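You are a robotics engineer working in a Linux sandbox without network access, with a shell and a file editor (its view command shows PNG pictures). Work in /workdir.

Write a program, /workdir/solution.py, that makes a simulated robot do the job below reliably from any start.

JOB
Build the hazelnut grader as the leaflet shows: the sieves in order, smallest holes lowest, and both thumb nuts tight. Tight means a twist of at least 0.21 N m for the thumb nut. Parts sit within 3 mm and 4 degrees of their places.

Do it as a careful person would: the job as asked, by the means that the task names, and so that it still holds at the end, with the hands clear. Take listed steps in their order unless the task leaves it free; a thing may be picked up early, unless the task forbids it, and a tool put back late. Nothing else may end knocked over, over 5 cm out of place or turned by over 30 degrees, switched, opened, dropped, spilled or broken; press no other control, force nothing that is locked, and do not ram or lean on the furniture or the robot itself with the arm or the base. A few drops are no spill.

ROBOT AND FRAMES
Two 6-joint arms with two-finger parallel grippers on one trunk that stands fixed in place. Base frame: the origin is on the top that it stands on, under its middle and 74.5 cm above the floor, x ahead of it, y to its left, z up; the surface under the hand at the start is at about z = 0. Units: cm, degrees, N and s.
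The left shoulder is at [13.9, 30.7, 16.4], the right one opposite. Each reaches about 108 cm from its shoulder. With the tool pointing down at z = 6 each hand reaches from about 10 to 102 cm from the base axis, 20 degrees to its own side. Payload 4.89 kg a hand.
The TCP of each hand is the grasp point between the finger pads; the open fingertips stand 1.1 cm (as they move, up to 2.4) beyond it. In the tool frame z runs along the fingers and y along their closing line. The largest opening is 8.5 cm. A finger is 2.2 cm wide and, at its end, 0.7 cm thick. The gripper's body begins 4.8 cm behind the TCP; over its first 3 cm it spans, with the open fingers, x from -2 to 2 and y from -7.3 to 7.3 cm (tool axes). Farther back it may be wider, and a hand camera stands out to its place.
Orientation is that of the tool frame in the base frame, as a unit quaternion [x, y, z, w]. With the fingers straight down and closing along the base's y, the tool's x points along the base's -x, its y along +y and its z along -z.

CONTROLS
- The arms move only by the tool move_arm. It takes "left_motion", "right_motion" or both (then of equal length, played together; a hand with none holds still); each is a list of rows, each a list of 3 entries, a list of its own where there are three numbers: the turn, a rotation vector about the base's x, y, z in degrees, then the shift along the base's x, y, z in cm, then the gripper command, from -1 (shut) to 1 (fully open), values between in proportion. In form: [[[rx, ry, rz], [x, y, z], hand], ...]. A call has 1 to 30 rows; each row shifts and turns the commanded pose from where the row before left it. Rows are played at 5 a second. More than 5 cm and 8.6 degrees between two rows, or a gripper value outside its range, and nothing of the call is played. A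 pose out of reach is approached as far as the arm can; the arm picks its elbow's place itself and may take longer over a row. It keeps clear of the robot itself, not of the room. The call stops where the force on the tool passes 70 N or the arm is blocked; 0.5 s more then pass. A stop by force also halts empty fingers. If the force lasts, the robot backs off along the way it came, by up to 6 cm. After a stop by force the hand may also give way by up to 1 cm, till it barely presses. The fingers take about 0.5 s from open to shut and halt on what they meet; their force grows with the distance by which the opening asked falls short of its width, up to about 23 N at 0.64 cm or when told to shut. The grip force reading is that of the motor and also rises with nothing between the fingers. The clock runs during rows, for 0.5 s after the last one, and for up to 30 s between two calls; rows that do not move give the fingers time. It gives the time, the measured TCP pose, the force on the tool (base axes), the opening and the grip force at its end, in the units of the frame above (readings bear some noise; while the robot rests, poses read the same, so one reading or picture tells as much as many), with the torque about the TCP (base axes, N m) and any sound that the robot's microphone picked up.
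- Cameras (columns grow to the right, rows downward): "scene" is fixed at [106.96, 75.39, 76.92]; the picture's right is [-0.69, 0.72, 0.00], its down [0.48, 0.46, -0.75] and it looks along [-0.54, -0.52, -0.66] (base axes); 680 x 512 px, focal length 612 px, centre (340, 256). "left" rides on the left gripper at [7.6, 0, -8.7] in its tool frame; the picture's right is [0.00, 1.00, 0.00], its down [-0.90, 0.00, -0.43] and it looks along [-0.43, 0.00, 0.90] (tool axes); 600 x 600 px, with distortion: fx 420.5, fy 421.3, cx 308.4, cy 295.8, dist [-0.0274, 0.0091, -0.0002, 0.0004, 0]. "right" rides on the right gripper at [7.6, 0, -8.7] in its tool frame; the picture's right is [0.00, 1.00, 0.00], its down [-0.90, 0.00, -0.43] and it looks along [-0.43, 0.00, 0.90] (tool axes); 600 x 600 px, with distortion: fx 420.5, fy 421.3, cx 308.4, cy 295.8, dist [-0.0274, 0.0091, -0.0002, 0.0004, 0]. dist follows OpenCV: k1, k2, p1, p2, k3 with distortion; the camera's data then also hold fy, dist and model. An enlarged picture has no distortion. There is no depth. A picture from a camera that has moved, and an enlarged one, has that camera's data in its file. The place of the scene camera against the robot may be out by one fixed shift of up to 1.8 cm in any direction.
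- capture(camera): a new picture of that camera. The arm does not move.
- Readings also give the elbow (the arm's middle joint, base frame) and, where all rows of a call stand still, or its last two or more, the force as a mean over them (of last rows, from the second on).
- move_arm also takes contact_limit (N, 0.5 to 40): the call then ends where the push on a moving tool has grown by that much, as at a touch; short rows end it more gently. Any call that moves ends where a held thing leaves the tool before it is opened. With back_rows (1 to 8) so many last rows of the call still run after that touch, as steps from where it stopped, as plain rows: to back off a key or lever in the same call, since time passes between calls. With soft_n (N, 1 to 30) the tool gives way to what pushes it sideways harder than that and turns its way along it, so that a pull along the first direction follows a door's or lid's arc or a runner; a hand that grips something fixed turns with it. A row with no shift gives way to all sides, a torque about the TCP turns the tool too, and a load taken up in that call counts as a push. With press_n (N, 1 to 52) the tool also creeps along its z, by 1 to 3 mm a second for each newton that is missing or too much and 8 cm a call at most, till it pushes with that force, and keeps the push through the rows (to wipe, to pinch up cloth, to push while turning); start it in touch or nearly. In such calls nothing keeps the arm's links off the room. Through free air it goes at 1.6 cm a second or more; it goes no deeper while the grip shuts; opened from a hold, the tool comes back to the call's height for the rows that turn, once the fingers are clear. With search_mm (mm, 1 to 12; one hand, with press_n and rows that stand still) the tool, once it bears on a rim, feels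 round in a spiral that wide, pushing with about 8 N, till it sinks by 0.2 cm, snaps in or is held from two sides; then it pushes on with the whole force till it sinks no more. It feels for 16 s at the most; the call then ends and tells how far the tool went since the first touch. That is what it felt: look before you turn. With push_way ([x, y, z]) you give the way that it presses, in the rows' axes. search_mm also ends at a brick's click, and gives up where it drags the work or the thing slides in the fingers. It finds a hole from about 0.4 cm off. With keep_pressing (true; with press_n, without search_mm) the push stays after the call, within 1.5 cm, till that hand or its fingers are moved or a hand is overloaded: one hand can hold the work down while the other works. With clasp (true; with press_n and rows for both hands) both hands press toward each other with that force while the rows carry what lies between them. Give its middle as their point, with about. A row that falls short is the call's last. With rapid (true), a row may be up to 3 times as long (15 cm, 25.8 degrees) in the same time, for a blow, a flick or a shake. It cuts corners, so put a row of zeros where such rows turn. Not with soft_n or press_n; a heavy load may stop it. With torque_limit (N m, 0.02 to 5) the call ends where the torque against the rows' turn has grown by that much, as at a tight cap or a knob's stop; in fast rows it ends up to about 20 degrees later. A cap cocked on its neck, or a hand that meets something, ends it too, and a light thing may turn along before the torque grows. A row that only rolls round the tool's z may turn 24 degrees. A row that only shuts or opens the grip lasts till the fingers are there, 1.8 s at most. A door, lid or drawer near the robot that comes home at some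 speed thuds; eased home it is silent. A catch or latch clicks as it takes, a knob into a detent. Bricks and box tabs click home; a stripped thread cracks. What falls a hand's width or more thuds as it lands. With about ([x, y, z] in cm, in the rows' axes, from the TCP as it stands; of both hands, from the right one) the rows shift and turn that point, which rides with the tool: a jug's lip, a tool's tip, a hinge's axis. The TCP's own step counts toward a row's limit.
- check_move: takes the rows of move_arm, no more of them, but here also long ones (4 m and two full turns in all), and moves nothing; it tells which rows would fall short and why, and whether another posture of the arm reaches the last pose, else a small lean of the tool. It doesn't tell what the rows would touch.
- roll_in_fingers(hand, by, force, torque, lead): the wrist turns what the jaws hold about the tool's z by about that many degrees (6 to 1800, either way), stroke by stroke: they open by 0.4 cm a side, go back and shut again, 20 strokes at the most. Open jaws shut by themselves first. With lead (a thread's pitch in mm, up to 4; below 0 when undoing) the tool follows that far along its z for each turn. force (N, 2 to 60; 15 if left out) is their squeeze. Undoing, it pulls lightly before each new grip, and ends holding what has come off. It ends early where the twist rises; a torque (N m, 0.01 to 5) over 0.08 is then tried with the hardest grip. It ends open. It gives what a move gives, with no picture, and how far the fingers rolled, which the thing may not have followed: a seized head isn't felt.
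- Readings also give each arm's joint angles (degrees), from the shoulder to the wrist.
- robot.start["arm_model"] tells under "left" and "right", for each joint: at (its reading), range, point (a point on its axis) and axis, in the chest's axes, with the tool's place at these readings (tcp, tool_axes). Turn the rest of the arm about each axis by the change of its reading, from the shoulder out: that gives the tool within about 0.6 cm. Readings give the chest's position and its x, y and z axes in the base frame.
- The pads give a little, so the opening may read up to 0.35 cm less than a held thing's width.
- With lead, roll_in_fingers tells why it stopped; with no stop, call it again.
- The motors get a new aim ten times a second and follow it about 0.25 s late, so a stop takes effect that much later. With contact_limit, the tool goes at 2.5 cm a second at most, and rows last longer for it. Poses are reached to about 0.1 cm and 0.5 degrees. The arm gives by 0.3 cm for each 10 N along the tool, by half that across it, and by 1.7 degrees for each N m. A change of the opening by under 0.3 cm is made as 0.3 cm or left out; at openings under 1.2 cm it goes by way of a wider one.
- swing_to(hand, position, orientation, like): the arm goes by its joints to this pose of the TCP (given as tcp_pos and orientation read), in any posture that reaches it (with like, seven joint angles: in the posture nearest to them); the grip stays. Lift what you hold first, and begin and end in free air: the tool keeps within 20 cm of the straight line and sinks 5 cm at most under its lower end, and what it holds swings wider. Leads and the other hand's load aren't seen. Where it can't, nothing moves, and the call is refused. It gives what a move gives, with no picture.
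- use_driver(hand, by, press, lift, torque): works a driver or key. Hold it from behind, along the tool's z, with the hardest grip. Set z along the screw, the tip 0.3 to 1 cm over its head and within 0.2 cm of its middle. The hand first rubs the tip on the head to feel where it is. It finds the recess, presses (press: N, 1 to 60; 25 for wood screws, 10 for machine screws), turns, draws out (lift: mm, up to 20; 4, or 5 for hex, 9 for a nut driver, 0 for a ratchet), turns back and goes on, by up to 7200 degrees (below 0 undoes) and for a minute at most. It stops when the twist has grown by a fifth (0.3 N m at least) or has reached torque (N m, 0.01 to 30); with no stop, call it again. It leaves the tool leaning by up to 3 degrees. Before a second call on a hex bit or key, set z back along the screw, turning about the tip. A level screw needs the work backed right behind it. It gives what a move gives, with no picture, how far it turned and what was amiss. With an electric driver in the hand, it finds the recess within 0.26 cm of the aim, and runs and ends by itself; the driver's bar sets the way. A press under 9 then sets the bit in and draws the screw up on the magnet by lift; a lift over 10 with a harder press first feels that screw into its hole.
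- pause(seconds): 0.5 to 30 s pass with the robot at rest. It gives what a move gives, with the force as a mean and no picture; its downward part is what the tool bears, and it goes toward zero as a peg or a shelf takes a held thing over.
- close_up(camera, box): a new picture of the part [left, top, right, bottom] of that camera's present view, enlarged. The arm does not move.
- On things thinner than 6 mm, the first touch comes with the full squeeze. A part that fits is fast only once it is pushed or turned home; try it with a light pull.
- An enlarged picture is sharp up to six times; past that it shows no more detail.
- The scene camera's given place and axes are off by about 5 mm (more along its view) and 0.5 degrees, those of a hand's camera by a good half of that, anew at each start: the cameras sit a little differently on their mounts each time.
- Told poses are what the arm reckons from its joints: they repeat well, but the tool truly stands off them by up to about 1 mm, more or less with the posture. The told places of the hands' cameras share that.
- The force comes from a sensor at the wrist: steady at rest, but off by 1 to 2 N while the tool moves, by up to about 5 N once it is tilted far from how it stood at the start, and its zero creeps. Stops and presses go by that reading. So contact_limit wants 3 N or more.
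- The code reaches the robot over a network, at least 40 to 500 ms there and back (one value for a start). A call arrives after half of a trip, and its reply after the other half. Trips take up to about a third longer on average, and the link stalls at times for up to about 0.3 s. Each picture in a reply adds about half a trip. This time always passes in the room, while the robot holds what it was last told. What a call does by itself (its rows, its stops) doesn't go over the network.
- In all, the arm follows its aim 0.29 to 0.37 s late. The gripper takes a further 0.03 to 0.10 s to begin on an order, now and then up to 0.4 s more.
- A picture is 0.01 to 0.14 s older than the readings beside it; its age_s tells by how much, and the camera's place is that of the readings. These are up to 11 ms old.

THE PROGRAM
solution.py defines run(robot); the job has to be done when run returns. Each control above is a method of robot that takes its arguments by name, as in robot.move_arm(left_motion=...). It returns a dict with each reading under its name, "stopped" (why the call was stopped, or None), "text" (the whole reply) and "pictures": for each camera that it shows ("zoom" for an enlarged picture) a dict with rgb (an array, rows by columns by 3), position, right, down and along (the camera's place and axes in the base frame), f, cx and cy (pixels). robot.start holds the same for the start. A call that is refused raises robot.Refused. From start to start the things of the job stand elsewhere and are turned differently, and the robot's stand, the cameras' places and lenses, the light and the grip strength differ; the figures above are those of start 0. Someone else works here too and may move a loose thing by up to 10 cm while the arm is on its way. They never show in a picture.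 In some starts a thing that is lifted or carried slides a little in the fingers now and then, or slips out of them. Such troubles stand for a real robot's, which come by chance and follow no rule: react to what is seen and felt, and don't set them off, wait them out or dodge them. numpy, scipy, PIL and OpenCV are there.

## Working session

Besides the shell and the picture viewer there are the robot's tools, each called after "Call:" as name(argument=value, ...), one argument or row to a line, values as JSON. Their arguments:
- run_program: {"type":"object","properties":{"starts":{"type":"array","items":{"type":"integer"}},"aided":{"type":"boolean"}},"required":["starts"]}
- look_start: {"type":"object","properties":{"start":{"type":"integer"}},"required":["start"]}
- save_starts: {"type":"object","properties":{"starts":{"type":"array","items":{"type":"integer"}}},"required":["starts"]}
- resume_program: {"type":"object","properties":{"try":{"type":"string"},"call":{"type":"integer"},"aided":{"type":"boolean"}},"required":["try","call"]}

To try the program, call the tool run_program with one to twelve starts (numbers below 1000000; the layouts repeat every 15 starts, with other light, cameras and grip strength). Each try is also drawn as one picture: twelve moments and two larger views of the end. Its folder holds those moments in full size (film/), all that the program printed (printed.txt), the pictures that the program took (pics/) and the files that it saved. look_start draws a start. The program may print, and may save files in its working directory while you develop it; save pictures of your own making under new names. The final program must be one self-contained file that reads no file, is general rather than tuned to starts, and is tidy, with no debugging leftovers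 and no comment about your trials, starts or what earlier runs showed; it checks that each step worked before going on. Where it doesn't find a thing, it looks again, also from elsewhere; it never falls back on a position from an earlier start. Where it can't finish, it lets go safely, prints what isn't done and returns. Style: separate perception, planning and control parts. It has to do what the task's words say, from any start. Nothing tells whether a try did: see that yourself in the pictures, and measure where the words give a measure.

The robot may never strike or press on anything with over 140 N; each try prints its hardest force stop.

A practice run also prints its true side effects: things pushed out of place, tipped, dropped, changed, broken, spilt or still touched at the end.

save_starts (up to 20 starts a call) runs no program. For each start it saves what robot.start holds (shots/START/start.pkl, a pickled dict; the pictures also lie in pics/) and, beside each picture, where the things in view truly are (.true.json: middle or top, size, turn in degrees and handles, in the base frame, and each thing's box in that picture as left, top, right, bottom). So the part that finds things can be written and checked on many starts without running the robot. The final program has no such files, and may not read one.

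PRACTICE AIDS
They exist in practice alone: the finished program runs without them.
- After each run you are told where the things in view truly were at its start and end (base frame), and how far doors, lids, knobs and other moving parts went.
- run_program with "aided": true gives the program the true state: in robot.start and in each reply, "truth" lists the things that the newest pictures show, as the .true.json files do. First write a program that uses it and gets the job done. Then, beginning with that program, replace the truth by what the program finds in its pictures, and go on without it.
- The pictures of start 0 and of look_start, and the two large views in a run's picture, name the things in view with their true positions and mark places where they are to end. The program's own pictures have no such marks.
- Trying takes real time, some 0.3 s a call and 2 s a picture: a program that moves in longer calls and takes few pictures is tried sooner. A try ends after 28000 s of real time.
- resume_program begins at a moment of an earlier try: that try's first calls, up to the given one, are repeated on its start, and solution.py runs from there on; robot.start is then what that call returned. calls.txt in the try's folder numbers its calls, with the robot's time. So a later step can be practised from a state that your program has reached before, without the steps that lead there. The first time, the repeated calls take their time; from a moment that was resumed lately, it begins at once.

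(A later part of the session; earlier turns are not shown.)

```bash
cd /workdir; cat src/b_perception.py
```

```text
# ======================================================================================
# Perception: cameras, outline fitting, finding the parts
# ======================================================================================

CLEARLY_SEEN = 0.55  # the support that proves a part where none was expected
SEEN = 0.35  # the support that confirms a part where it was expected


class Camera:
    """A hand camera at some pose, with the lens data of one of its pictures."""

    def __init__(self, picture, frame):
        self.frame = frame
        self.focal = np.array([picture["f"], picture.get("fy", picture["f"])], float)
        self.centre = np.array([picture["cx"], picture["cy"]], float) - 0.5
        self.distortion = np.array(picture.get("dist", np.zeros(5)), float)
        self.size = np.array(picture["rgb"].shape[1::-1])

    @property
    def place(self):
        return self.frame[:3, 3]

    def project(self, points):
        local = (np.asarray(points) - self.place) @ self.frame[:3, :3]
        flat = np.clip(local[..., :2] / np.maximum(local[..., 2:], 0.1), -1.5, 1.5)
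        if self.distortion.any():
            k1, k2, p1, p2, k3 = self.distortion
            u, v = flat[..., 0], flat[..., 1]
            r2 = u * u + v * v
            radial = 1 + r2 * (k1 + r2 * (k2 + r2 * k3))
            flat = np.stack([u * radial + 2 * p1 * u * v + p2 * (r2 + 2 * u * u),
                             v * radial + p1 * (r2 + 2 * v * v) + 2 * p2 * u * v], axis=-1)
        return flat * self.focal + self.centre

    def on_plane(self, pixels, height):
        """Where the rays of some pixels meet a level plane, not counting distortion."""
        flat = (np.atleast_2d(pixels) - self.centre) / self.focal
        rays = np.column_stack([flat, np.ones(len(flat))]) @ self.frame[:3, :3].T
        return self.place + rays * ((height - self.place[2]) / np.minimum(rays[:, 2], -0.2))[:, None]

    def scale(self, point):
        """Pixels per cm at a point."""
        return float(self.focal[0] / max((point - self.place) @ self.frame[:3, 2], 1.0))

    def box_around(self, points, margin):
        """A square part of the picture that holds the points, for an enlargement."""
        pixels = np.clip(self.project(points), 0, self.size)
        low, high = pixels.min(axis=0), pixels.max(axis=0)
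        half = np.max(high - low) / 2 + margin * self.scale(np.mean(points, axis=0))
        half = np.clip(half, self.size.min() / 10, self.size.min() / 2)
        middle = np.clip((low + high) / 2, half, self.size - half)
        return [int(round(value)) for value in (*(middle - half), *(middle + half))]


def told_frame(picture):
    axes = np.column_stack([picture["right"], picture["down"], picture["along"]])
    return pose(picture["position"], Rotation.from_matrix(axes).as_matrix())


def finger_solids(opening):
    """Convex pieces that cover the fingers and their links, as corner points in the tool frame."""
    tip, inner = fingertip(opening), opening / 2
    profiles = [(1.15, [(inner - 0.03, tip + 0.05), (inner + 0.8, tip + 0.05), (inner + 0.8, tip - 4), (inner - 0.03, tip - 4)]),
                (0.9, [(inner + 0.5, tip - 0.4), (inner + 1.4, tip - 0.4), (inner + 2.0, tip - 5), (inner + 0.5, tip - 5)]),
                (2.0, [(inner, tip - 4.2), (inner + 2.9, tip - 4.2), (7.3, -6.5), (0, -7.5), (0, -4.6)])]
    return [np.array([(x, side * y, z) for x in (-half, half) for y, z in corners])
            for side in (-1, 1) for half, corners in profiles]


class View(Camera):
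    """One picture from a hand camera, and which of its pixels nothing hides."""

    def __init__(self, picture, tool, mount, opening):
        super().__init__(picture, tool @ mount)
        self.tool, self.opening = tool, opening
        self.image = cv2.GaussianBlur(picture["rgb"].astype(np.float32), (0, 0), 0.8)
        self.grain = float(np.median(np.linalg.norm(self.image[2:] - self.image[:-2], axis=2)))
        self.free = np.zeros(self.image.shape[:2], np.uint8)
        self.free[3:-3, 3:-3] = 1
        for solid in finger_solids(opening):
            self.cover(transform(tool, solid))

    @property
    def faint(self):
        """The contrast under which an edge can't be told from grain."""
        return max(4.0, 2.0 * self.grain)

    def cover(self, points):
        hull = cv2.convexHull(np.round(self.project(points)).astype(np.int32))
        cv2.fillConvexPoly(self.free, hull, 0)

    def sees(self, pixels):
        return sample(self.free, pixels, cv2.INTER_NEAREST) > 0

    def plan(self, low, high, height, scale):
        """The picture redrawn on a level plane: its colours, free pixels and their places."""
        xs, ys = (np.arange(low[axis], high[axis], 1 / scale) for axis in (0, 1))
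        places = np.stack(np.broadcast_arrays(xs[None], ys[:, None], height), axis=-1)
        pixels = self.project(places)
        shrink = self.scale(places.mean(axis=(0, 1))) / scale
        image = cv2.GaussianBlur(self.image, (0, 0), shrink / 2.5) if shrink > 1.5 else self.image
        return sample(image, pixels), self.sees(pixels), places


def sample(image, pixels, how=cv2.INTER_LINEAR):
    pixels = np.asarray(pixels, np.float32)
    grid = pixels.reshape(-1, pixels.shape[-2], 2)
    return cv2.remap(image, grid, None, how).reshape(pixels.shape[:-1] + image.shape[2:])


def edge_field(image, free, faint):
    """Per pixel, the doubled angle across the edge there, as a vector that is near 1 if the edge is clear."""
    dx, dy = (cv2.Sobel(image, cv2.CV_32F, *order, scale=0.25) for order in ((1, 0), (0, 1)))
    xx, yy, xy = ((a * b).sum(axis=2) for a, b in ((dx, dx), (dy, dy), (dx, dy)))
    power = xx + yy + 1e-6
    weight = 1 / (power + 3 * faint * np.sqrt(power) + faint ** 2)
    weight *= cv2.erode(free.astype(np.uint8), np.ones((3, 3), np.uint8))
    return np.stack([(xx - yy) * weight, 2 * xy * weight], axis=-1).astype(np.float32)


def doubled(normals):
    return np.stack([normals[..., 0] ** 2 - normals[..., 1] ** 2, 2 * normals[..., 0] * normals[..., 1]], axis=-1)


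def outline_in_view(view, outline, frame):
    """An outline's points in the base frame, with their pixels and normals in the picture."""
    edges = np.concatenate(outline(transform(inverse(frame), view.place)))
    points = transform(frame, edges[:, 0])
    pixels = view.project(points)
    along = view.project(points + 0.01 * edges[:, 1] @ frame[:3, :3].T) - pixels
    along /= np.maximum(np.linalg.norm(along, axis=1, keepdims=True), 1e-9)
    return points, pixels, along[:, ::-1] * [1, -1]


def nearest_edges(view, pixels, normals, reach):
    """For each pixel, the best edge within reach along its normal: the offset, the contrast across
    the outline and the contrast along it."""
    steps = np.arange(-np.ceil(2 * reach) - 3, np.ceil(2 * reach) + 4) / 2
    across = pixels[:, None] + steps[None, :, None] * normals[:, None]
    along = (normals[:, ::-1] * [1, -1])[:, None]
    colours = np.array([sample(view.image, across + shift * along) for shift in (-2, 0, 2)])
    contrast = np.linalg.norm((colours[:, :, 4:] - colours[:, :, :-4]).mean(axis=0), axis=2)
    lengthwise = np.linalg.norm(colours[2, :, 3:-3] - colours[0, :, 3:-3], axis=2) / 2
    before, here, after, steps = contrast[:, :-2], contrast[:, 1:-1], contrast[:, 2:], steps[3:-3]
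    peak = (here >= before) & (here > after)
    merit = peak * here / (here + 3 * view.faint) * np.exp(-0.5 * (steps / (0.7 * reach)) ** 2)
    best = np.arange(len(pixels)), merit.argmax(axis=1)
    fraction = 0.25 * (after[best] - before[best]) / np.maximum(2 * here[best] - before[best] - after[best], 1e-6)
    return steps[best[1]] + np.clip(fraction, -0.5, 0.5), here[best] * peak[best], lengthwise[best]


@dataclass
class Fit:
    frame: np.ndarray
    support: float  # the share of the outline in view that lies on edges of the pictures
    in_view: float  # the share of the outline that is in view


def displaced(frame, motion, axes):
    """A frame moved by [shift, turn], given along some axes and about its own origin."""
    return pose(frame[:3, 3] + axes @ motion[:3], turn(axes @ motion[3:]) @ frame[:3, :3])


def refine(views, outline, guess, spread, reach, axes=np.eye(3), expected=None):
    """Pulls an outline onto the edges within reach (cm) of it.

    spread tells how far the pose may be from the expected one (the guess, unless given), in
    shifts along and turns about the axes; a zero holds that motion.
    """
    frame, spread = guess, np.array(spread, float)
    expected = guess if expected is None else expected
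    support = in_view = 0.0
    for share in (1.0, 0.6, 0.35, 0.2, 0.0, 0.0):
        rows, offsets, weights, aligned, tolerances, total = [], [], [], [], [], 0
        for view in views:
            points, pixels, normals = outline_in_view(view, outline, frame)
            total += len(points)
            seen = view.sees(pixels + 2 * normals) & view.sees(pixels - 2 * normals)
            if not seen.any():
                continue
            points, pixels, normals = points[seen], pixels[seen], normals[seen]
            scale = view.scale(points.mean(axis=0))
            tolerance = max(1.0, 0.014 * scale)
            window = max(1.8 * tolerance, share * reach * scale)
            offset, contrast, lengthwise = nearest_edges(view, pixels, normals, window)
            moves = [np.tile(axis, (len(points), 1)) for axis in axes.T]
            moves += [np.radians(np.cross(axis, points - frame[:3, 3])) for axis in axes.T]
            rows.append(np.column_stack([np.sum((view.project(points + 0.01 * move) - pixels) * normals, axis=1)
                                         for move in moves]) * 100 * spread)
            offsets.append(offset)
            weights.append((contrast > view.faint) * contrast / (contrast + 3 * view.faint))
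            aligned.append((contrast > view.faint) & (lengthwise < 0.35 * contrast))
            tolerances.append(np.tile([tolerance, window], (len(points), 1)))
        if not rows:
            return Fit(guess, 0.0, 0.0)
        rows, offsets, weights, aligned, tolerances = map(np.concatenate, (rows, offsets, weights, aligned, tolerances))
        so_far = np.concatenate([axes.T @ (frame[:3, 3] - expected[:3, 3]),
                                 axes.T @ turn_vector(frame[:3, :3] @ expected[:3, :3].T)])
        so_far = np.divide(so_far, spread, out=np.zeros(6), where=spread > 0)
        step = np.zeros(6)
        for blend in (1.0, 0.5, 0.25, 0.1, 0.0, 0.0):
            width = 0.5 * np.maximum(tolerances[:, 0], blend * tolerances[:, 1])
            robust = weights / (1 + ((offsets - rows @ step) / width) ** 2) / (4 * tolerances[:, 0]) ** 2
            step = np.linalg.solve(rows.T @ (rows * robust[:, None]) + np.eye(6), rows.T @ (robust * offsets) - so_far)
        frame = displaced(frame, step * spread, axes)
        support = float(np.mean(aligned & (np.abs(offsets - rows @ step) < tolerances[:, 0])))
        in_view = len(offsets) / total
    return Fit(frame, support, in_view)


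def scan(views, outline, frames, blur, count=4):
    """Those few of many poses at which an outline lies best along the pictures' edges."""
    frames, middle = np.array(frames), frames[len(frames) // 2]
    scores = np.zeros(len(frames))
    for view in views:
        edges = np.concatenate(outline(transform(inverse(middle), view.place)))
        edges = edges[::max(1, len(edges) // 120)]
        clear = cv2.GaussianBlur(edge_field(view.image, view.free, view.faint), (0, 0),
                                 max(0.7, blur * view.scale(middle[:3, 3])))
        for first in range(0, len(frames), 2000):
            batch = frames[first:first + 2000]
            points, tangents = (edges[:, part] @ batch[:, :3, :3].transpose(0, 2, 1) for part in (0, 1))
            points += batch[:, None, :3, 3]
            pixels = view.project(points)
            along = view.project(points + 0.01 * tangents) - pixels
            along /= np.maximum(np.linalg.norm(along, axis=2, keepdims=True), 1e-9)
            scores[first:first + 2000] -= np.sum(sample(clear, pixels) * doubled(along), axis=(1, 2))
    marks = edges[::10, 0] @ frames[:, :3, :3].transpose(0, 2, 1) + frames[:, None, :3, 3]
    chosen = []
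    for _ in range(count):
        best = int(scores.argmax())
        chosen.append(frames[best])
        scores[np.linalg.norm(marks - marks[best], axis=2).max(axis=1) < 4 * blur] = -np.inf
    return chosen


def pose_grid(frame, ranges, steps, axes=np.eye(3)):
    """Poses around a frame: each of the six motions runs over plus and minus its range."""
    motions = np.array(list(itertools.product(*(step * np.arange(-round(extent / step), round(extent / step) + 1)
                                                for extent, step in zip(ranges, steps)))))
    frames = np.tile(np.eye(4), (len(motions), 1, 1))
    frames[:, :3, :3] = turn(motions[:, 3:] @ axes.T) @ frame[:3, :3]
    frames[:, :3, 3] = frame[:3, 3] + motions[:, :3] @ axes.T
    return frames


def locate(views, outline, guess, ranges, step, spread, axes=np.eye(3), lever=5.0, depth=0.0):
    """Finds an outline near a guess: a scan in steps (cm, at a lever for the turns), then fine fits.

    The scan also goes a depth (cm) each way along the line of sight.
    """
    steps = [step] * 3 + [np.degrees(step / lever)] * 3
    sight = guess[:3, 3] - np.mean([view.place for view in views], axis=0)
    distance = np.linalg.norm(sight)
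    layers = int(np.ceil(depth / (step * (0.6 * distance / lever if len(views) == 1 else 2.0))))
    frames = np.concatenate([pose_grid(shifted(guess, sight * along / distance), ranges, steps, axes)
                             for along in np.linspace(-depth, depth, 2 * layers + 1)])
    fits = [refine(views, outline, start, spread, step, axes, guess)
            for start in [guess] + scan(views, outline, frames, step / 2)]
    return max(fits, key=lambda fit: fit.support * min(1.0, fit.in_view / 0.3))


def template_response(clear, free, edges, scale):
    """How well level edges, centred on each pixel of a plan, lie along the edges seen there."""
    half = int(np.abs(edges[:, 0, :2]).max() * scale) + 3
    cells = np.round(edges[:, 0, 1::-1] * scale).astype(int) + half
    along = edges[:, 1, :2] / np.linalg.norm(edges[:, 1, :2], axis=1, keepdims=True)
    kernels = np.zeros((2 * half + 1, 2 * half + 1, 3), np.float32)
    np.add.at(kernels, tuple(cells.T), np.column_stack([-doubled(along), np.ones(len(edges))]) / len(edges))
    layers = (clear[..., 0], clear[..., 1], free.astype(np.float32))
    first, second, in_view = (cv2.filter2D(layer, -1, kernels[..., index], borderType=cv2.BORDER_CONSTANT)
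                              for index, layer in enumerate(layers))
    return (first + second) / np.maximum(in_view, 0.8)


def peaks(response, apart, least, count):
    """The (row, column) of a response's highest peaks, some pixels apart."""
    response, found = response.copy(), []
    while len(found) < count and response.max() > least:
        found.append(np.unravel_index(response.argmax(), response.shape))
        cv2.circle(response, (int(found[-1][1]), int(found[-1][0])), int(apart), -1.0, -1)
    return found


def spot(view, kind, count=12):
    """Upright poses at which the level edges of a kind of part show anywhere in a view."""
    edges = np.concatenate(kind.outline(1000 * Z))
    level = edges[0, 0, 2]
    edges = edges[(np.abs(edges[:, 0, 2] - level) < 0.1) & (edges[:, 1, 2] == 0)]
    height = kind.rest + kind.height + level
    corners = view.on_plane(np.array([[0, 0], [1, 0], [1, 1], [0, 1]]) * view.size, height)
    low, high = np.maximum(corners.min(axis=0)[:2], WORK_AREA[0]), np.minimum(corners.max(axis=0)[:2], WORK_AREA[1])
    if np.min(high - low) < 2:
        return []
    scale, yaws = (18.0, [0.0]) if kind.small else (5.0, np.arange(0, kind.period + 0.1, 2.0))
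    image, free, places = view.plan(low, high, height, scale)
    clear = cv2.GaussianBlur(edge_field(image, free, view.faint), (0, 0), 0.7)
    responses = np.array([template_response(clear, free, edges @ turn(yaw * Z).T, scale) for yaw in yaws])
    return [upright(places[cell] - level * Z, yaws[responses[:, cell[0], cell[1]].argmax()])
            for cell in peaks(responses.max(axis=0), kind.radius * scale, 0.08, count)]


def fit_level(views, kind, guess, reach, depth=0.0, turns=4.0):
    """Fits a part that is not tilted against a guess, within a reach to the sides and a depth along
    the line of sight (cm) and some turns (degrees) of it."""
    step = max(0.05 if kind.small else 0.02 * kind.radius, reach / 14)
    turns *= bool(kind.period) and not kind.small
    spread = (1, 1, max(depth, 0.05), 0, 0, 2 * turns)
    fit = locate(views, kind.outline, guess, (reach, reach, 0, 0, 0, turns), step, spread, lever=kind.radius, depth=depth)
    return fit_flutes(views, fit.frame, spread) if kind is NUT else fit


def fit_flutes(views, guess, spread):
    """Turns a nut's pose about its own axis till the flutes match."""
    fits = [refine(views, NUT.outline, guess @ upright(np.zeros(3), yaw), (*spread[:5], 10), 0.12, guess[:3, :3])
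            for yaw in np.linspace(-NUT.period / 2, NUT.period / 2, 9)]
    return max(fits, key=lambda fit: fit.support)


def fit_askew(views, kind, guess):
    """Fits a part that lies near a guess and may be tilted against it."""
    turns = 3.0 * (kind is BAR)
    step, spread = (0.07 if kind.small else 0.16), (1, 1, 1, 10, 10, turns)
    lean = 0.0 if kind.small else 7.0
    fit = locate(views, kind.outline, guess, (0.5, 0.5, 0, lean * (kind is not BAR), lean, 0), step, spread,
                 guess[:3, :3], kind.radius, 0.8)
    fit = locate(views, kind.outline, fit.frame, (0.15, 0.15, 0, lean / 4, lean / 4, 0), step / 2, spread,
                 guess[:3, :3], kind.radius, 0.2)
    return fit_flutes(views, fit.frame, spread) if kind is NUT else fit


def fit_in_place(views, kind, seat, entry):
    """Fits a part that is in its seat, or caught up to some height (entry) above it."""
    return max((fit_askew(views, kind, shifted(seat, rise * Z)) for rise in np.arange(0, entry, 1.0)),
               key=lambda fit: fit.support)


def likely_parts(view, kind):
    """Rough fits of the things in a wide view that may be parts of a kind."""
    reach = 0.4 if kind.small or kind.period else 2.6
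    fits = [fit_level([view], kind, guess, reach, 1.0) for guess in spot(view, kind, 10 if reach > 1 else 4)]
    return [fit for fit in fits if fit.support > SEEN and fit.in_view > 0.6]


def hole_pattern(view, frame):
    """The diameter of the holes in a sieve's floor and the yaw of their rows; None for a plain floor."""
    scale, centre = 40.0, frame[:3, 3] - SIEVE_FLOOR * Z
    image, free, places = view.plan(centre[:2] - 4.4, centre[:2] + 4.4, centre[2], scale)
    free &= np.linalg.norm(places - centre, axis=2) < 4.2
    clear = cv2.GaussianBlur(edge_field(image, free, view.faint), (0, 0), 0.7)
    radii, merits, layouts = np.arange(0.35, 0.9, 0.0125), [], []
    for radius in radii:
        response = template_response(clear, free, circle(radius, 0, 90), scale)
        cells = peaks(response, 1.8 * radius * scale, -1.0, 7)
        merits.append(np.mean([response[cell] for cell in cells]))
        layouts.append(np.array([places[cell][:2] @ [1, 1j] for cell in cells]))
    best = int(np.argmax(merits))
    if merits[best] < 0.3:
        return None
    near = slice(max(0, best - 2), best + 3)
    links = (layouts[best][:, None] - layouts[best][None]).ravel()
    links = links[np.abs(links) > 0]
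    links = links[np.abs(links) < 1.2 * np.abs(links).min()]
    return (float(2 * np.average(radii[near], weights=np.power(merits[near], 4))),
            float(np.degrees(np.angle(np.sum(links ** 6))) / 6))


def identify(view, kinds, guess):
    """The part, of one of some kinds, that a close view shows near a guess; None if there is none."""
    parts = []
    for kind in kinds:
        fit = fit_level([view], kind, guess, 0.4 if kind.small or kind.period else 2.6, 1.5)
        if fit.in_view < 0.6 or not BENCH - 0.8 < fit.frame[2, 3] - kind.height < RING_TOP + 0.5:
            continue
        part = Part(kind, fit.frame, fit.support)
        if part.support > CLEARLY_SEEN and kind in (PAN, SIEVE):
            pattern = hole_pattern(view, part.frame)
            if (pattern is None) != (kind is PAN):
                continue
            if pattern:
                part.holes, part.frame = pattern[0], upright(part.frame[:3, 3], pattern[1])
        parts.append(part)
    return max((part for part in parts if part.support > CLEARLY_SEEN), key=lambda part: part.support, default=None)


def rest_direction(views, washer):
    """A washer's pose with its x axis along the block that it lies on."""
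    return locate(views, washer_rest_outline, washer, (0, 0, 0, 0, 0, 90), 0.06, (0, 0, 0, 0, 0, 90), lever=1.8).frame


def fit_held(view, kind, held):
    """Where a part is in the fingers, given where it was (both in the tool frame).

    Between the pads it can only slide along them, pivot about the closing line and roll about its own axis.
    """
    was, axes = view.tool @ held, view.tool[:3, :3]
    step = 0.05 if kind.small else 0.1
    outline = narrowed(kind.outline, held[1, :3], view.opening / kind.grip_width) if kind.grip_to else kind.outline
    still = refine([view], outline, was, (0.1, 0.1, 0.1 * (not kind.small), 0, 0, 0), step, axes)
    moved = locate([view], outline, was, (0.7, 0, 0.8, 0, 14, 0), step, (0.5, 0.1, 0.5, 2, 10, 0.5), axes,
                   lever=kind.radius)
    if kind is NUT:
        still = fit_flutes([view], was, (0.1, 0.1, 0, 0, 0))
        moved = fit_flutes([view], moved.frame, (0.3, 0.1, 0.3, 2, 5))
    fit = moved if moved.support > still.support + 0.08 else still
    if kind is SIEVE and tilt_of(fit.frame) < 4.0:
        pattern = hole_pattern(view, fit.frame)
        if pattern:
            fit.frame = fit.frame @ upright(np.zeros(3), wrapped(pattern[1] - yaw_of(fit.frame), 60.0))
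    return replace(fit, frame=inverse(view.tool) @ fit.frame)


def camera_correction(sightings, height):
    """How a camera truly sits against its told place, and the worst miss that this leaves, in spreads.

    Each sighting holds the told pose of the camera and, in its frame, one fixed point at a known height.
    """
    def misses(values):
        correction = pose(values[:3], turn(values[3:6]))
        out = []
        for camera, seen in sightings:
            miss = transform(inverse(camera @ correction), values[6:]) - seen
            distance = np.linalg.norm(seen)
            along = miss @ seen / distance
            out += [*((miss - along * seen / distance) / (0.01 + 0.0007 * distance)), along / (0.004 * distance)]
        return np.array([*out, *(values[:6] / 0.4), (values[8] - height) / 0.03])

    solved = least_squares(misses, [0, 0, 0, 0, 0, 0, *transform(*sightings[0])])
    return pose(solved.x[:3], turn(solved.x[3:6])), float(np.abs(solved.fun[:4 * len(sightings)]).max())
```

```bash
cd /workdir; cat src/c_planning.py
```

```text
# ======================================================================================
# Planning: the order of the build, grips, viewpoints and paths
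# ======================================================================================

SHOULDERS = {"left": np.array([6.0, 42.0]), "right": np.array([6.0, -42.0])}  # the arms' first axes
TRANSIT_HEIGHT = 33.0  # at this height of the TCP every load clears the posts
SURVEY_HEIGHT = 38.0
PARKING = {"left": (42.0, 56.0, SURVEY_HEIGHT), "right": (42.0, -30.0, SURVEY_HEIGHT)}
STATIONS = [(44, 46), (44, -16), (44, 15), (50, 66), (50, -38), (54, 30), (54, 0), (37, 32), (37, -2)]
YAW_LIMIT = 100.0
LEAN_ONTO_CAMERA, LEAN_OFF_CAMERA = -35.0, 50.0  # how far the hand can lean with its fingertips on the bench
STEREO_STEP = 4.5  # how far the hand steps to either side for two views of a small thing


@dataclass(frozen=True)
class Step:
    """One part of the leaflet, with the height of its top once it is in place."""
    kind: Kind
    top: float
    post: int = 0  # the end of the stand's x axis that it goes on; 0 for the middle

    @property
    def entry(self):
        """How far above its place the part first meets what takes it."""
        return self.kind.spigot or POST_TIP - self.top + self.kind.height

    def seat(self, stand):
        return upright(transform(stand, (self.post * POST_OFFSET, 0, self.top)), yaw_of(stand))

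    def span(self, stand):
        """Points that span the part on its way from the entry to its place."""
        return np.vstack([transform(shifted(self.seat(stand), rise * Z), self.kind.hull()) for rise in (0, self.entry)])

    def has_entered(self, frame):
        """Whether a part is far enough in to be let go; what is on a post can only slide down it."""
        if self.post:
            return frame[2, 3] - self.top < self.entry - 0.5
        return frame[2, 3] - self.top < 0.3 and tilt_of(frame) < 3.5

    def is_seated(self, frame, stand):
        return (plan_distance(frame, self.seat(stand)) < 0.45 and abs(frame[2, 3] - self.top) < 0.35
                and tilt_of(frame) < (8.0 if self.kind.small else 2.5))

    def is_placed(self, frame, stand):
        """Whether a part that was let go is where it should be; a nut waits at the start of its thread."""
        if self.kind is NUT:
            return self.has_entered(frame) and plan_distance(frame, self.seat(stand)) < 0.45
        return self.is_seated(frame, stand)


def leaflet_steps():
    steps, top = [], RING_TOP
    for kind in [PAN] + [SIEVE] * SIEVE_COUNT + [LID]:
        top += kind.height - kind.spigot
        steps.append(Step(kind, top))
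    top = POST_SHOULDER + BAR.height
    steps.append(Step(BAR, top))
    for kind in (BUFFER, WASHER, NUT):
        top += kind.height
        steps += [Step(kind, top, -1), Step(kind, top, 1)]
    return steps


def tool_yaw(tool):
    return yaw_of(tool @ pose(np.zeros(3), DOWN))


def open_width(kind):
    """The opening with which the fingers come down around a part."""
    return kind.grip_width + 1.8


def standoff(kind):
    """How far above its grip the hand looks at a part."""
    return 5.0 if kind.small else 9.0


def columns(stand, stack_top, parts):
    """What stands on the bench, as upright cylinders: rows of x, y, radius and top."""
    rows = [(*transform(stand, offset * X)[:2], radius, top) for offset, radius, top in
            [(-POST_OFFSET, POST_RADIUS, POST_TIP), (POST_OFFSET, POST_RADIUS, POST_TIP), (0, 5.0, stack_top)]]
    for part in parts:
        offsets, radius = (np.linspace(-8.1, 8.1, 10), 1.4) if part.kind is BAR else ([0.0], part.kind.radius)
        rows += [(*transform(part.frame, offset * X)[:2], radius, part.frame[2, 3]) for offset in offsets]
    return np.array(rows)


def hand_spheres(side, tool, opening):
    """Spheres that cover the fingers, the hand, its camera and the wrist: rows of x, y, z and radius."""
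    tip, inner = fingertip(opening), opening / 2
    finger = [(0.6, inner + 0.45, tip - 0.5, 0.55), (-0.6, inner + 0.45, tip - 0.5, 0.55),
              (0, inner + 0.6, tip - 1.6, 1.2), (0, inner + 1.0, tip - 4.0, 1.8), (0, 3.2 + inner / 2, -5.5, 2.6)]
    spheres = np.array([(x, sign * y, z, radius) for x, y, z, radius in finger for sign in (-1, 1)]
                       + [(0, 0, -9, 4.8), (0, 0, -14, 4.8), (0, 0, -19, 4.8), (8.3, 0, -10.3, 3.4), (-4, 0, -9, 3.6)])
    spheres[:, :3] = transform(tool, spheres[:, :3])
    wrist = transform(tool, -24.2 * Z)
    reach = wrist[:2] - SHOULDERS[side]
    outward = np.sign(SHOULDERS[side][1])
    bearing = np.degrees(np.arctan2(reach[1], reach[0]) + outward * np.arcsin(min(1.0, 13.3 / np.linalg.norm(reach))))
    links = [(*(wrist - back * heading(bearing) + aside * heading(bearing + 90 * outward)), 5.5)
             for back, aside in ((0, 0), (5, 0), (10, 0), (10, 6), (10, 12.7))]
    return np.vstack([spheres, links])


def clearance(side, tool, opening, obstacles):
    """How far the hand stays from the obstacles and from the leaflet, which leans back behind the work."""
    spheres = hand_spheres(side, tool, opening)
    beside = np.linalg.norm(spheres[:, None, :2] - obstacles[:, :2], axis=2) - obstacles[:, 2]
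    above = spheres[:, None, 2] - obstacles[:, 3]
    gaps = np.hypot(np.maximum(beside, 0), np.maximum(above, 0)).min(axis=1)
    before_leaflet = np.maximum(0.94 * (spheres[:, 0] - 29.0) + 0.35 * spheres[:, 2], spheres[:, 1] - 10.0)
    return float(np.min(np.minimum(gaps, before_leaflet) - spheres[:, 3]))


def grip_choices(part):
    """Tool poses, in a part's frame, that hold it: pan and sieves by the wall, the others by the middle."""
    kind = part.kind
    lift = (fingertip(kind.grip_width) - kind.grip_depth) * Z
    if kind in (PAN, SIEVE):
        return [tool_down(4.8 * heading(bearing) + lift, bearing + quarter)
                for bearing in range(0, 360, 10) for quarter in (-90, 90)]
    return [tool_down(lift, yaw) for yaw in range(0, 360, 180 if kind in (BAR, WASHER) else 15)]


def seat_yaws(part, seat):
    """The yaws that a part may have in its place; sieves keep their labels in one line."""
    if part.kind is SIEVE:
        return [yaw_of(part.frame) + wrapped(yaw_of(seat) - yaw_of(part.frame), 60.0)]
    return yaw_of(seat) + np.arange(0, 360, 180 if part.kind is BAR else 15)


def merit(side, tool, kind, obstacles):
    """Room around the hand counts first, a straight wrist second."""
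    yaw = abs(tool_yaw(tool))
    if yaw > YAW_LIMIT:
        return -np.inf
    return min(clearance(side, tool, open_width(kind), obstacles), 1.5) - 0.002 * yaw


def plan_grip(side, part, seat, obstacles):
    """The grip on a part and its yaw in its place that leave most room at both ends; None without room."""
    options = []
    for grip in grip_choices(part):
        taking = merit(side, part.frame @ grip, part.kind, obstacles)
        if taking > -0.3:
            placing, yaw = max((merit(side, upright(seat[:3, 3], yaw) @ grip, part.kind, obstacles[:2]), yaw)
                               for yaw in seat_yaws(part, seat))
            options.append((min(taking, placing) + 0.3 * max(taking, placing), placing, yaw, grip))
    _, placing, yaw, grip = max(options, key=lambda option: option[0], default=(0, -np.inf, 0, None))
    return (grip, yaw) if placing > -0.3 else None


def leaning(part, point, yaw, lean):
    """The tool pose whose pads hold a point, with the hand leaning about the closing line."""
    axes = turn(yaw * Z) @ turn(lean * Y) @ DOWN
    return pose(point - axes @ [-0.5 * np.sign(lean), 0, fingertip(part.kind.grip_width) - 0.5], axes)


def plan_tipping(side, part, spots, obstacles):
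    """Where to grip a fallen part, and where to let it go so that it ends a quarter turn nearer to upright."""
    axis = part.frame[:3, 2]
    if axis[2] < -0.7:
        options = [(leaning(part, part.middle + 0.4 * Z, yaw, LEAN_ONTO_CAMERA), LEAN_OFF_CAMERA) for yaw in range(-90, 91, 30)]
    else:
        bearing = np.degrees(np.arctan2(axis[1], axis[0]))
        options = [(leaning(part, part.middle, bearing + 180, 0.0), LEAN_OFF_CAMERA),
                   (leaning(part, part.middle, bearing, 0.0), LEAN_ONTO_CAMERA if part.kind is NUT else LEAN_OFF_CAMERA)]
    taking, lean = max(options, key=lambda option: merit(side, option[0], part.kind, obstacles))
    placing = max((leaning(part, spot + 0.6 * Z, yaw, lean) for spot in spots for yaw in (-90, 0, 90)),
                  key=lambda tool: merit(side, tool, part.kind, obstacles) - 0.001 * plan_distance(tool, taking))
    return taking, placing


def raised_clear(side, tools, opening, obstacles):
    """Some tool poses, raised together until the hand has room at each."""
    while min(clearance(side, tool, opening, obstacles) for tool in tools) < 1.0 and tools[0][2, 3] < TRANSIT_HEIGHT:
        tools = [shifted(tool, Z) for tool in tools]
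    return tools


def stereo_poses(tool):
    return [shifted(tool, aside * tool[:3, 1]) for aside in (-STEREO_STEP, STEREO_STEP)]


def calibration_poses(place):
    """Views of one thing from two heights and with the hand rolled both ways."""
    return [tool_down((place[0] + ahead, place[1], height), yaw) for ahead, height, yaw in
            ((8, TRANSIT_HEIGHT, 90), (0, 12, 90), (0, 12, 0), (0, 12, -90), (8, TRANSIT_HEIGHT, -90))]


def route(start, end, height=TRANSIT_HEIGHT):
    """Waypoints that go straight up, across above the posts and straight down."""
    if plan_distance(start, end) < 1.0 and abs(tool_yaw(start) - tool_yaw(end)) < 5:
        return [end]
    return [at_height(start, max(height, start[2, 3])), at_height(end, max(height, end[2, 3])), end]


def motion_rows(start, end, pace):
    """Turns and shifts of equal size between two poses. The yaw never goes round by the back."""
    yaws = tool_yaw(start), tool_yaw(end)
    leans = [turn(-yaw * Z) @ frame[:3, :3] for yaw, frame in zip(yaws, (start, end))]
    spin, lean, shift = yaws[1] - yaws[0], turn_vector(leans[1] @ leans[0].T), end[:3, 3] - start[:3, 3]
    if np.hypot(spin, np.linalg.norm(lean)) < 0.4:  # finer than the arm follows
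        spin, lean = 0.0, np.zeros(3)
    count = int(np.ceil(max(np.linalg.norm(shift) / pace, (abs(spin) + np.linalg.norm(lean)) / 8.0)))
    axes = [turn((yaws[0] + share * spin) * Z) @ turn(share * lean) @ leans[0] for share in np.linspace(0, 1, count + 1)]
    return [(turn_vector(after @ before.T), shift / count) for before, after in zip(axes, axes[1:])]
```

```bash
cd /workdir; sed -n 1,420p src/d_control.py
```

```text
# ======================================================================================
# Control: the arms, and the build with its checks
# ======================================================================================

STILL = (np.zeros(3), np.zeros(3))
TOUCH = 4.0  # the force that ends a careful move
TIGHT = 0.3  # the twist (N m) that the nuts get, with a margin over the 0.21 that they need
ATTEMPTS = 6


class Setback(Exception):
    """A step went wrong in a way that another attempt may mend."""


class Arm:
    """One arm with its gripper and its camera."""

    def __init__(self, robot, side):
        self.robot, self.side = robot, side
        self.offset = np.zeros(3)  # from the TCP's reading to where the camera's told place puts it
        self.note(robot.start)
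        self.lens = robot.start["pictures"][side]
        self.told_mount = self.mount = inverse(self.tool) @ told_frame(self.lens)
        self.asked_opening = FULL_OPENING
        self.load = None  # the part that is held, with its frame in the tool's
        self.taken_at = None  # the tool's pose when it gripped the load

    def note(self, reply):
        self.reading = pose(reply[f"{self.side}_tcp_pos"], Rotation.from_quat(reply[f"{self.side}_orientation"]).as_matrix())
        self.tool = shifted(self.reading, self.offset)
        self.opening = reply[f"{self.side}_grip_width"]
        self.wrist = reply[f"{self.side}_joint angles"][-1]
        return reply

    def call(self, control, **arguments):
        try:
            return getattr(self.robot, control)(**arguments)
        except self.robot.Refused as refusal:
            raise Setback(f"{control} was refused: {refusal}") from refusal

    def play(self, rows, **options):
        """Plays rows of turn and shift; tells why the arm did not get to their end, if it did not."""
        hand = float(np.clip(2 * self.asked_opening / FULL_OPENING - 1, -1, 1))
        for first in range(0, len(rows), 30):
            batch = rows[first:first + 30]
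            goal = self.tool[:3, 3] + np.sum([shift for _, shift in batch], axis=0)
            motion = [[spin.tolist(), shift.tolist(), hand] for spin, shift in batch]
            reply = self.note(self.call("move_arm", **{f"{self.side}_motion": motion}, **options))
            self.check_load()
            if reply["stopped"] or np.linalg.norm(self.tool[:3, 3] - goal) > 2.0:
                return reply["stopped"] or "out of reach"
        return None

    def check_load(self):
        if self.load and not self.load.kind.is_held(self.opening):
            name, self.load = self.load.kind.name, None
            raise Setback(f"the {name} slipped out of the fingers")

    def move(self, *waypoints, pace=4.0):
        """Goes through some poses in free air and comes to rest at the last."""
        rows = []
        for start, end in zip((self.tool, *waypoints), waypoints):
            leg = motion_rows(start, end, pace)
            rows += leg + [STILL] * bool(leg)
        stopped = self.play(rows + [STILL] * 2)
        if stopped or np.linalg.norm(self.tool[:3, 3] - waypoints[-1][:3, 3]) > 0.6:
            raise Setback(f"the {self.side} arm fell short: {stopped or 'out of reach'}")

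    def travel(self, target):
        self.move(*route(self.tool, target), pace=3.0 if self.load else 4.5)

    def feel(self, target, pace=0.15, limit=TOUCH):
        """Goes slowly toward a pose; tells whether a touch ended the move."""
        return bool(self.play(motion_rows(self.tool, target, pace) + [STILL], contact_limit=limit))

    def rise(self, height=TRANSIT_HEIGHT):
        if self.tool[2, 3] < height - 0.5:
            self.move(at_height(self.tool, height), pace=3.0)

    def grip(self, opening):
        if opening != self.asked_opening:
            self.asked_opening = opening
            self.play([STILL] * 3)

    def release(self):
        kind, self.load = self.load.kind, None
        self.grip(open_width(kind))

    def put_down(self, tool):
        """Lowers the load till it touches, at a tool pose or a little above it, and lets go."""
        self.travel(shifted(tool, 3.0 * Z))
        self.feel(shifted(tool, -0.3 * Z), 0.3)
        self.release()

    def screw(self, angle):
        """Rolls a nut between the fingers down its thread, then turns the open hand back; tells why it stopped."""
        start, wrist = self.tool, self.wrist
        reply = self.note(self.call("roll_in_fingers", hand=self.side, by=angle, torque=TIGHT, lead=10 * THREAD_PITCH))
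        self.asked_opening = self.opening
        print(reply["stopped"], reply["text"][reply["text"].find("chest axes") + 60:], self.tool[:3, 3], tilt_of(self.tool))
        count = int(abs(wrist - self.wrist) / 8.0) + 1
        self.play([((wrist - self.wrist) / count * Z, np.zeros(3))] * count)
        self.move(at_height(start, self.tool[2, 3]))
        return reply

    def holding_at(self, frame):
        """The tool pose that brings the load to a pose."""
        return frame @ inverse(self.load.frame)

    def look(self, points=None, margin=0.0):
        """A picture of the whole view, or an enlarged one of some points and a margin (cm) around them."""
        if points is None:
            return self.view(self.call("capture", camera=self.side)["pictures"][self.side])
        return self.look_into(Camera(self.lens, self.tool @ self.mount).box_around(np.atleast_2d(points), margin))

    def look_into(self, box):
        return self.view(self.call("close_up", camera=self.side, box=box)["pictures"]["zoom"])

    def look_at(self, kind, frame, margin):
        return self.look(transform(frame, kind.hull()), margin)

    def look_past_load(self, points=None, margin=0.0):
        view = self.look(points, margin)
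        if self.load:
            view.cover(transform(view.tool @ self.load.frame, 1.03 * self.load.kind.hull()))
        return view

    def view(self, picture):
        self.tool = told_frame(picture) @ inverse(self.told_mount)
        self.offset = self.tool[:3, 3] - self.reading[:3, 3]
        return View(picture, self.tool, self.mount, self.opening)


class Builder:
    """Keeps track of the kit and takes it through the leaflet's steps."""

    def __init__(self, robot):
        self.arms = {side: Arm(robot, side) for side in SHOULDERS}
        self.stand = None
        self.loose = []
        self.vacant = []  # level places that parts were taken from
        self.done, self.to_do = [], leaflet_steps()

    # ---------------------------------------------------------------- the state of the build

    @property
    def stack_top(self):
        return max((step.top for step in self.done if step.kind.spigot), default=0.0)

    @property
    def stand_kind(self):
        """The stand with the stack that hides some of it."""
        return replace(STAND, outline=lambda eye: stand_outline(eye, self.stack_top))

    def obstacles(self, but=None):
        return columns(self.stand, self.stack_top, [part for part in self.loose if part is not but])

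    def missing(self, kind):
        return sum(step.kind is kind for step in self.to_do) - sum(part.kind is kind for part in self.loose)

    def arm_for(self, place):
        """The arm on a place's side of the stand; the other one makes way."""
        border = 0.0 if self.stand is None else self.stand[1, 3] - 4.0
        arm = self.arms["left" if place[1] > border else "right"]
        self.park_other(arm)
        return arm

    def park_other(self, arm):
        other = self.arms["right" if arm.side == "left" else "left"]
        parking = tool_down(PARKING[other.side])
        if plan_distance(other.tool, parking) > 16.0:
            other.travel(parking)

    # ---------------------------------------------------------------- looking

    def stations(self, near=None):
        """Takes a camera to one place above the bench after another, from the one nearest to a y."""
        for place in STATIONS if near is None else sorted(STATIONS[:3], key=lambda at: abs(at[1] - near)) + STATIONS[3:]:
            arm = self.arm_for(place)
            arm.rise()
            arm.grip(FULL_OPENING)
            arm.travel(tool_down((*place, SURVEY_HEIGHT)))
            yield arm

    def find_stand(self):
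        for arm in self.stations(near=np.mean(STATIONS, axis=0)[1]):
            view = arm.look()
            for guess in ([] if self.stand is None else [self.stand]) + spot(view, self.stand_kind, 3):
                fit = fit_level([view], self.stand_kind, guess, 0.8, 0.8)
                if fit.support > CLEARLY_SEEN and fit.in_view > 0.6:
                    was = yaw_of(fit.frame if self.stand is None else self.stand)
                    self.stand = upright(fit.frame[:3, 3] * [1, 1, 0], was + wrapped(yaw_of(fit.frame) - was, 180.0))
                    return
        raise Setback("the stand is nowhere to be seen")

    def has_enough(self, kind):
        """Whether the next part of a kind can be chosen; a sieve only can be when all are known."""
        return self.missing(kind) <= 0 if kind is SIEVE else any(part.kind is kind for part in self.loose)

    def survey(self, kind):
        """Finds anew the loose parts of a kind, and those that are looked for along with them."""
        kinds = next(group for group in GROUPS if kind in group)
        self.loose = [part for part in self.loose if part.kind not in kinds]
        boxes = ([[left, top, left + 240, top + 240] for top in (170, 0) for left in (0, 180, 360)]
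                 if kind.small else [[0, 0, 600, 600]])
        for arm in self.stations():
            for box in boxes:
                self.examine(arm, arm.look_into(box), kinds)
                if all(self.missing(each) <= 0 for each in kinds):
                    return
            if self.has_enough(kind):
                return
        raise Setback(f"a {kind.name} is nowhere to be seen")

    def examine(self, arm, view, kinds):
        """Takes a close look at each thing in a view that may be a part not yet known."""
        guesses = [(fit.support, kind, fit.frame) for kind in kinds if self.missing(kind) > 0
                   for fit in likely_parts(view, kind)]
        for _, kind, guess in sorted(guesses, key=lambda entry: -entry[0]):
            known = [(part.frame, min(part.kind.radius, kind.radius)) for part in self.loose] + [(self.stand, 4.0)]
            if abs(guess[1, 3] - arm.tool[1, 3]) < 20 and all(plan_distance(guess, frame) > apart for frame, apart in known):
                part = identify(arm.look_at(kind, guess, 1.0 if kind.small else 2.0), kinds, guess)
                if part:
                    self.loose.append(part)

    def calibration_sieve(self, arm):
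        """The pose of a sieve over which an arm has room to roll its hand."""
        for looker in self.stations(near=SHOULDERS[arm.side][1]):
            roomy = [fit for fit in likely_parts(looker.look(), SIEVE) if fit.support > CLEARLY_SEEN
                     and min(clearance(arm.side, tool, FULL_OPENING, self.obstacles())
                             for tool in calibration_poses(fit.frame[:3, 3])) > 3.0]
            if roomy:
                return max(roomy, key=lambda fit: fit.support).frame
        raise Setback("no sieve lies free")

    def calibrate(self, arm):
        """Finds how a camera sits on its hand, from several views of one sieve."""
        arm.mount, sightings, told_places = arm.told_mount, [], []
        sieve = self.calibration_sieve(arm)
        self.park_other(arm)
        for tool in calibration_poses(sieve[:3, 3]):
            if max(tool[2, 3], arm.tool[2, 3]) > TRANSIT_HEIGHT - 1:
                arm.travel(tool)
            else:
                arm.move(tool)
            view = arm.look_at(SIEVE, sieve, 1.3)
            fit = fit_level([view], SIEVE, sieve, 1.3, 1.0)
            if fit.support < CLEARLY_SEEN:
                raise Setback("a sieve is no longer where it was")
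            sightings.append((view.frame, transform(inverse(view.frame), fit.frame[:3, 3])))
            told_places.append(transform(inverse(arm.reading), view.place))
        correction, worst = camera_correction(sightings, MAT + SIEVE.height)
        if worst > 4.0:
            raise Setback("the views of a sieve disagree")
        arm.told_mount = pose(np.mean(told_places, axis=0), arm.told_mount[:3, :3])
        arm.mount = arm.told_mount @ correction

    def stereo(self, arm, tool, point, margin):
        """Two enlarged views of a point, from either side of a tool pose."""
        views = []
        for each in raised_clear(arm.side, stereo_poses(tool), arm.opening, self.obstacles()):
            if views:
                arm.move(each)
            else:
                arm.travel(each)
            views.append(arm.look_past_load(point, margin))
        return views

    def find_post(self, arm, post, yaw):
        """The middle of a post's tip."""
        covered_to = max([POST_SHOULDER] + [step.top for step in self.done if step.kind is BAR or step.post == post])
        guess = upright(transform(self.stand, (post * POST_OFFSET, 0, POST_TIP)))
        views = self.stereo(arm, tool_down(guess[:3, 3] + 6.5 * Z, yaw), guess[:3, 3] - 0.8 * Z, 2.0)
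        fit = locate(views, lambda eye: post_outline(eye, covered_to), guess, (0.6, 0.6, 0.2, 0, 0, 0), 0.05,
                     (1, 1, 0.3, 0, 0, 0))
        if fit.support < SEEN:
            raise Setback("a post can't be made out")
        return fit.frame[:3, 3]

    def find_nest(self, arm, step, tool):
        """The place of the next part in the stack: on the stand's axis, as near as the rim below lets it."""
        arm.travel(pose(at_height(self.stand, TRANSIT_HEIGHT)[:3, 3] - 5.0 * tool[:3, 0], tool[:3, :3]))
        view = arm.look_past_load()
        stand = fit_level([view], self.stand_kind, self.stand, 0.8, 0.2, 3.0)
        if stand.support < SEEN:
            raise Setback("the stand is no longer where it was")
        self.stand = at_height(stand.frame, BENCH)
        place = step.seat(self.stand)[:3, 3]
        if not self.done:
            return place
        rim = fit_level([view], self.done[-1].kind, self.done[-1].seat(self.stand), 0.4, 0.3)
        if rim.support < SEEN:
            raise Setback("the top of the stack can't be made out")
        stray = (rim.frame[:3, 3] - place) * [1, 1, 0]
        return place + stray * max(0.0, 1 - 0.06 / max(np.linalg.norm(stray), 1e-6))

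    def find_seat(self, arm, step, yaw):
        """The pose that the load is to have, as its own arm's camera sees the stand."""
        tool = arm.holding_at(upright(step.seat(self.stand)[:3, 3], yaw))
        if step.kind.spigot:
            return upright(self.find_nest(arm, step, tool), yaw)
        if step.post:
            return upright(self.find_post(arm, step.post, tool_yaw(tool)) + (step.top - POST_TIP) * Z, yaw)
        first, second = (self.find_post(arm, post, tool_yaw(tool)) for post in (-1, 1))
        if abs(np.linalg.norm(second - first) - 2 * POST_OFFSET) > 0.2:
            raise Setback("the posts can't be made out")
        self.stand = upright((first + second) / 2 * [1, 1, 0], np.degrees(np.arctan2(*(second - first)[1::-1])))
        return upright(step.seat(self.stand)[:3, 3], yaw + wrapped(yaw_of(self.stand) - yaw, 180.0))

    def measure(self, arm, part, grip):
        """Looks at a part from just above it and corrects its pose."""
        kind = part.kind
        hover = shifted(part.frame @ grip, standoff(kind) * Z)
        if kind.small:
            views = self.stereo(arm, hover, part.frame[:3, 3], 2.2)
        else:
            arm.travel(hover)
            views = [arm.look_at(kind, part.frame, 1.0)]
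        fit = fit_level(views, kind, part.frame, 0.9 if kind.small else 1.2, 1.0)
        if fit.support < SEEN:
            raise Setback(f"the {kind.name} is no longer where it was")
        part.frame = rest_direction(views, fit.frame) if kind is WASHER else fit.frame

    def see_load(self, arm):
        """Corrects the pose of the part in the fingers; tells whether it could be made out."""
        load = arm.load
        fit = fit_held(arm.look_at(load.kind, arm.tool @ load.frame, 0.9), load.kind, load.frame)
        if fit.support > SEEN:
            load.frame = fit.frame
        return fit.support > SEEN

    def inspect(self, arm, step):
        """Lifts the open hand off a part that it has let go; gives the part's pose."""
        arm.move(shifted(arm.tool, standoff(step.kind) * Z), pace=2.0)
        fit = fit_in_place([arm.look(step.span(self.stand), 0.8)], step.kind, step.seat(self.stand), step.entry)
        print("   placed", np.round(fit.frame[:3, 3] - step.seat(self.stand)[:3, 3], 2), round(tilt_of(fit.frame), 1), round(fit.support, 2))
        if fit.support < SEEN:
            raise Setback(f"the {step.kind.name} is not in its place")
        return fit.frame

    def look_over_place(self, step):
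        """Finds the stand anew; gives an arm above a step's place and the pose of the part there, or None."""
        self.find_stand()
        arm, seat = self.arm_for(self.stand[:3, 3]), step.seat(self.stand)
        views = self.stereo(arm, tool_down(at_height(seat, TRANSIT_HEIGHT)[:3, 3]), step.span(self.stand), 0.8)
        fit, least = fit_in_place(views, step.kind, seat, step.entry), CLEARLY_SEEN
        if step.kind.spigot and self.done:  # the rim below looks much the same
            least = max(least, fit_level(views, self.done[-1].kind, self.done[-1].seat(self.stand), 0.4, 0.3).support)
        print("   over", np.round(fit.frame[:3, 3] - seat[:3, 3], 2), round(tilt_of(fit.frame), 1), round(fit.support, 2), round(least, 2))
        return arm, fit.frame if fit.support > least else None

    # ---------------------------------------------------------------- handling

    def next_part(self, kind):
        """The loose part to take next: of the sieves the one with the smallest holes."""
        if not self.has_enough(kind):
            self.survey(kind)
        parts = sorted((part for part in self.loose if part.kind is kind), key=lambda part: (part.holes, -part.support))
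        if kind is SIEVE and len(parts) > 1 and parts[1].holes - parts[0].holes < 0.04:
            raise Setback("the holes of two sieves can't be told apart")
        return parts[0]

    def choose_grip(self, arm, part, step):
        plan = plan_grip(arm.side, part, step.seat(self.stand), self.obstacles(but=part))
        if plan is None:
            raise Setback(f"there is no room for the fingers at the {part.kind.name}")
        return plan

    def reach_around(self, arm, part, step):
        """Brings the open fingers down around a part; gives the grip and the yaw that the part is to get."""
        kind = part.kind
        arm.rise()
        arm.grip(open_width(kind))
        grip, yaw = self.choose_grip(arm, part, step)
        self.measure(arm, part, grip)
        if kind.small:
            grip, yaw = self.choose_grip(arm, part, step)
        tool = part.frame @ grip
        arm.move(at_height(tool, arm.tool[2, 3]), shifted(tool, (kind.grip_depth + 1.8) * Z))
        arm.move(shifted(tool, (kind.grip_depth + 0.6) * Z), pace=0.6)
        if fit_level([arm.look_at(kind, part.frame, 0.6)], kind, part.frame, 0.3, 0.3, 2.0).support < SEEN:
            raise Setback(f"the {kind.name} is no longer under the fingers")
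        if arm.feel(tool, 0.3) and arm.tool[2, 3] - tool[2, 3] > kind.overhang + 0.3:
            raise Setback(f"the fingers met something at the {kind.name}")
        return grip, yaw

    def take(self, arm, part, step):
        """Grips a part; gives the yaw that it is to have in its place."""
        grip, yaw = self.reach_around(arm, part, step)
        arm.grip(part.kind.grip_to)
        if not part.kind.is_held(arm.opening):
            raise Setback(f"the fingers missed the {part.kind.name}")
        held = inverse(arm.tool) @ part.frame
        held[1, 3] = inverse(grip)[1, 3]
        arm.load, arm.taken_at = Part(part.kind, held), arm.tool
        self.loose = [other for other in self.loose if other is not part]
        arm.move(shifted(arm.tool, 2.0 * Z), pace=0.6)
        if not self.see_load(arm):
            raise Setback(f"the {part.kind.name} can't be made out in the fingers")
        return yaw

    def tip(self, arm, part):
        """Takes a fallen part and lays it down on a vacant place, turned by a quarter toward upright."""
        taking, placing = plan_tipping(arm.side, part, self.vacant, self.obstacles(but=part))
        print("   tip", [(np.round(t[:3, 3], 1), round(tool_yaw(t)), round(tilt_of(t)), round(merit(arm.side, t, part.kind, self.obstacles(but=part)), 1)) for t in (taking, placing)])
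        arm.rise()
        arm.grip(open_width(part.kind))
        arm.travel(shifted(taking, 4.0 * Z))
        arm.move(shifted(taking, 2.5 * Z), pace=0.6)
        arm.feel(taking, 0.3)
        arm.grip(part.kind.grip_to)
        if not part.kind.is_held(arm.opening):
            raise Setback(f"the fingers missed the {part.kind.name}")
        arm.load, arm.taken_at = Part(part.kind, inverse(arm.tool) @ part.frame), arm.tool
        arm.put_down(placing)
        arm.rise()
        return placing @ inverse(taking) @ part.frame
```

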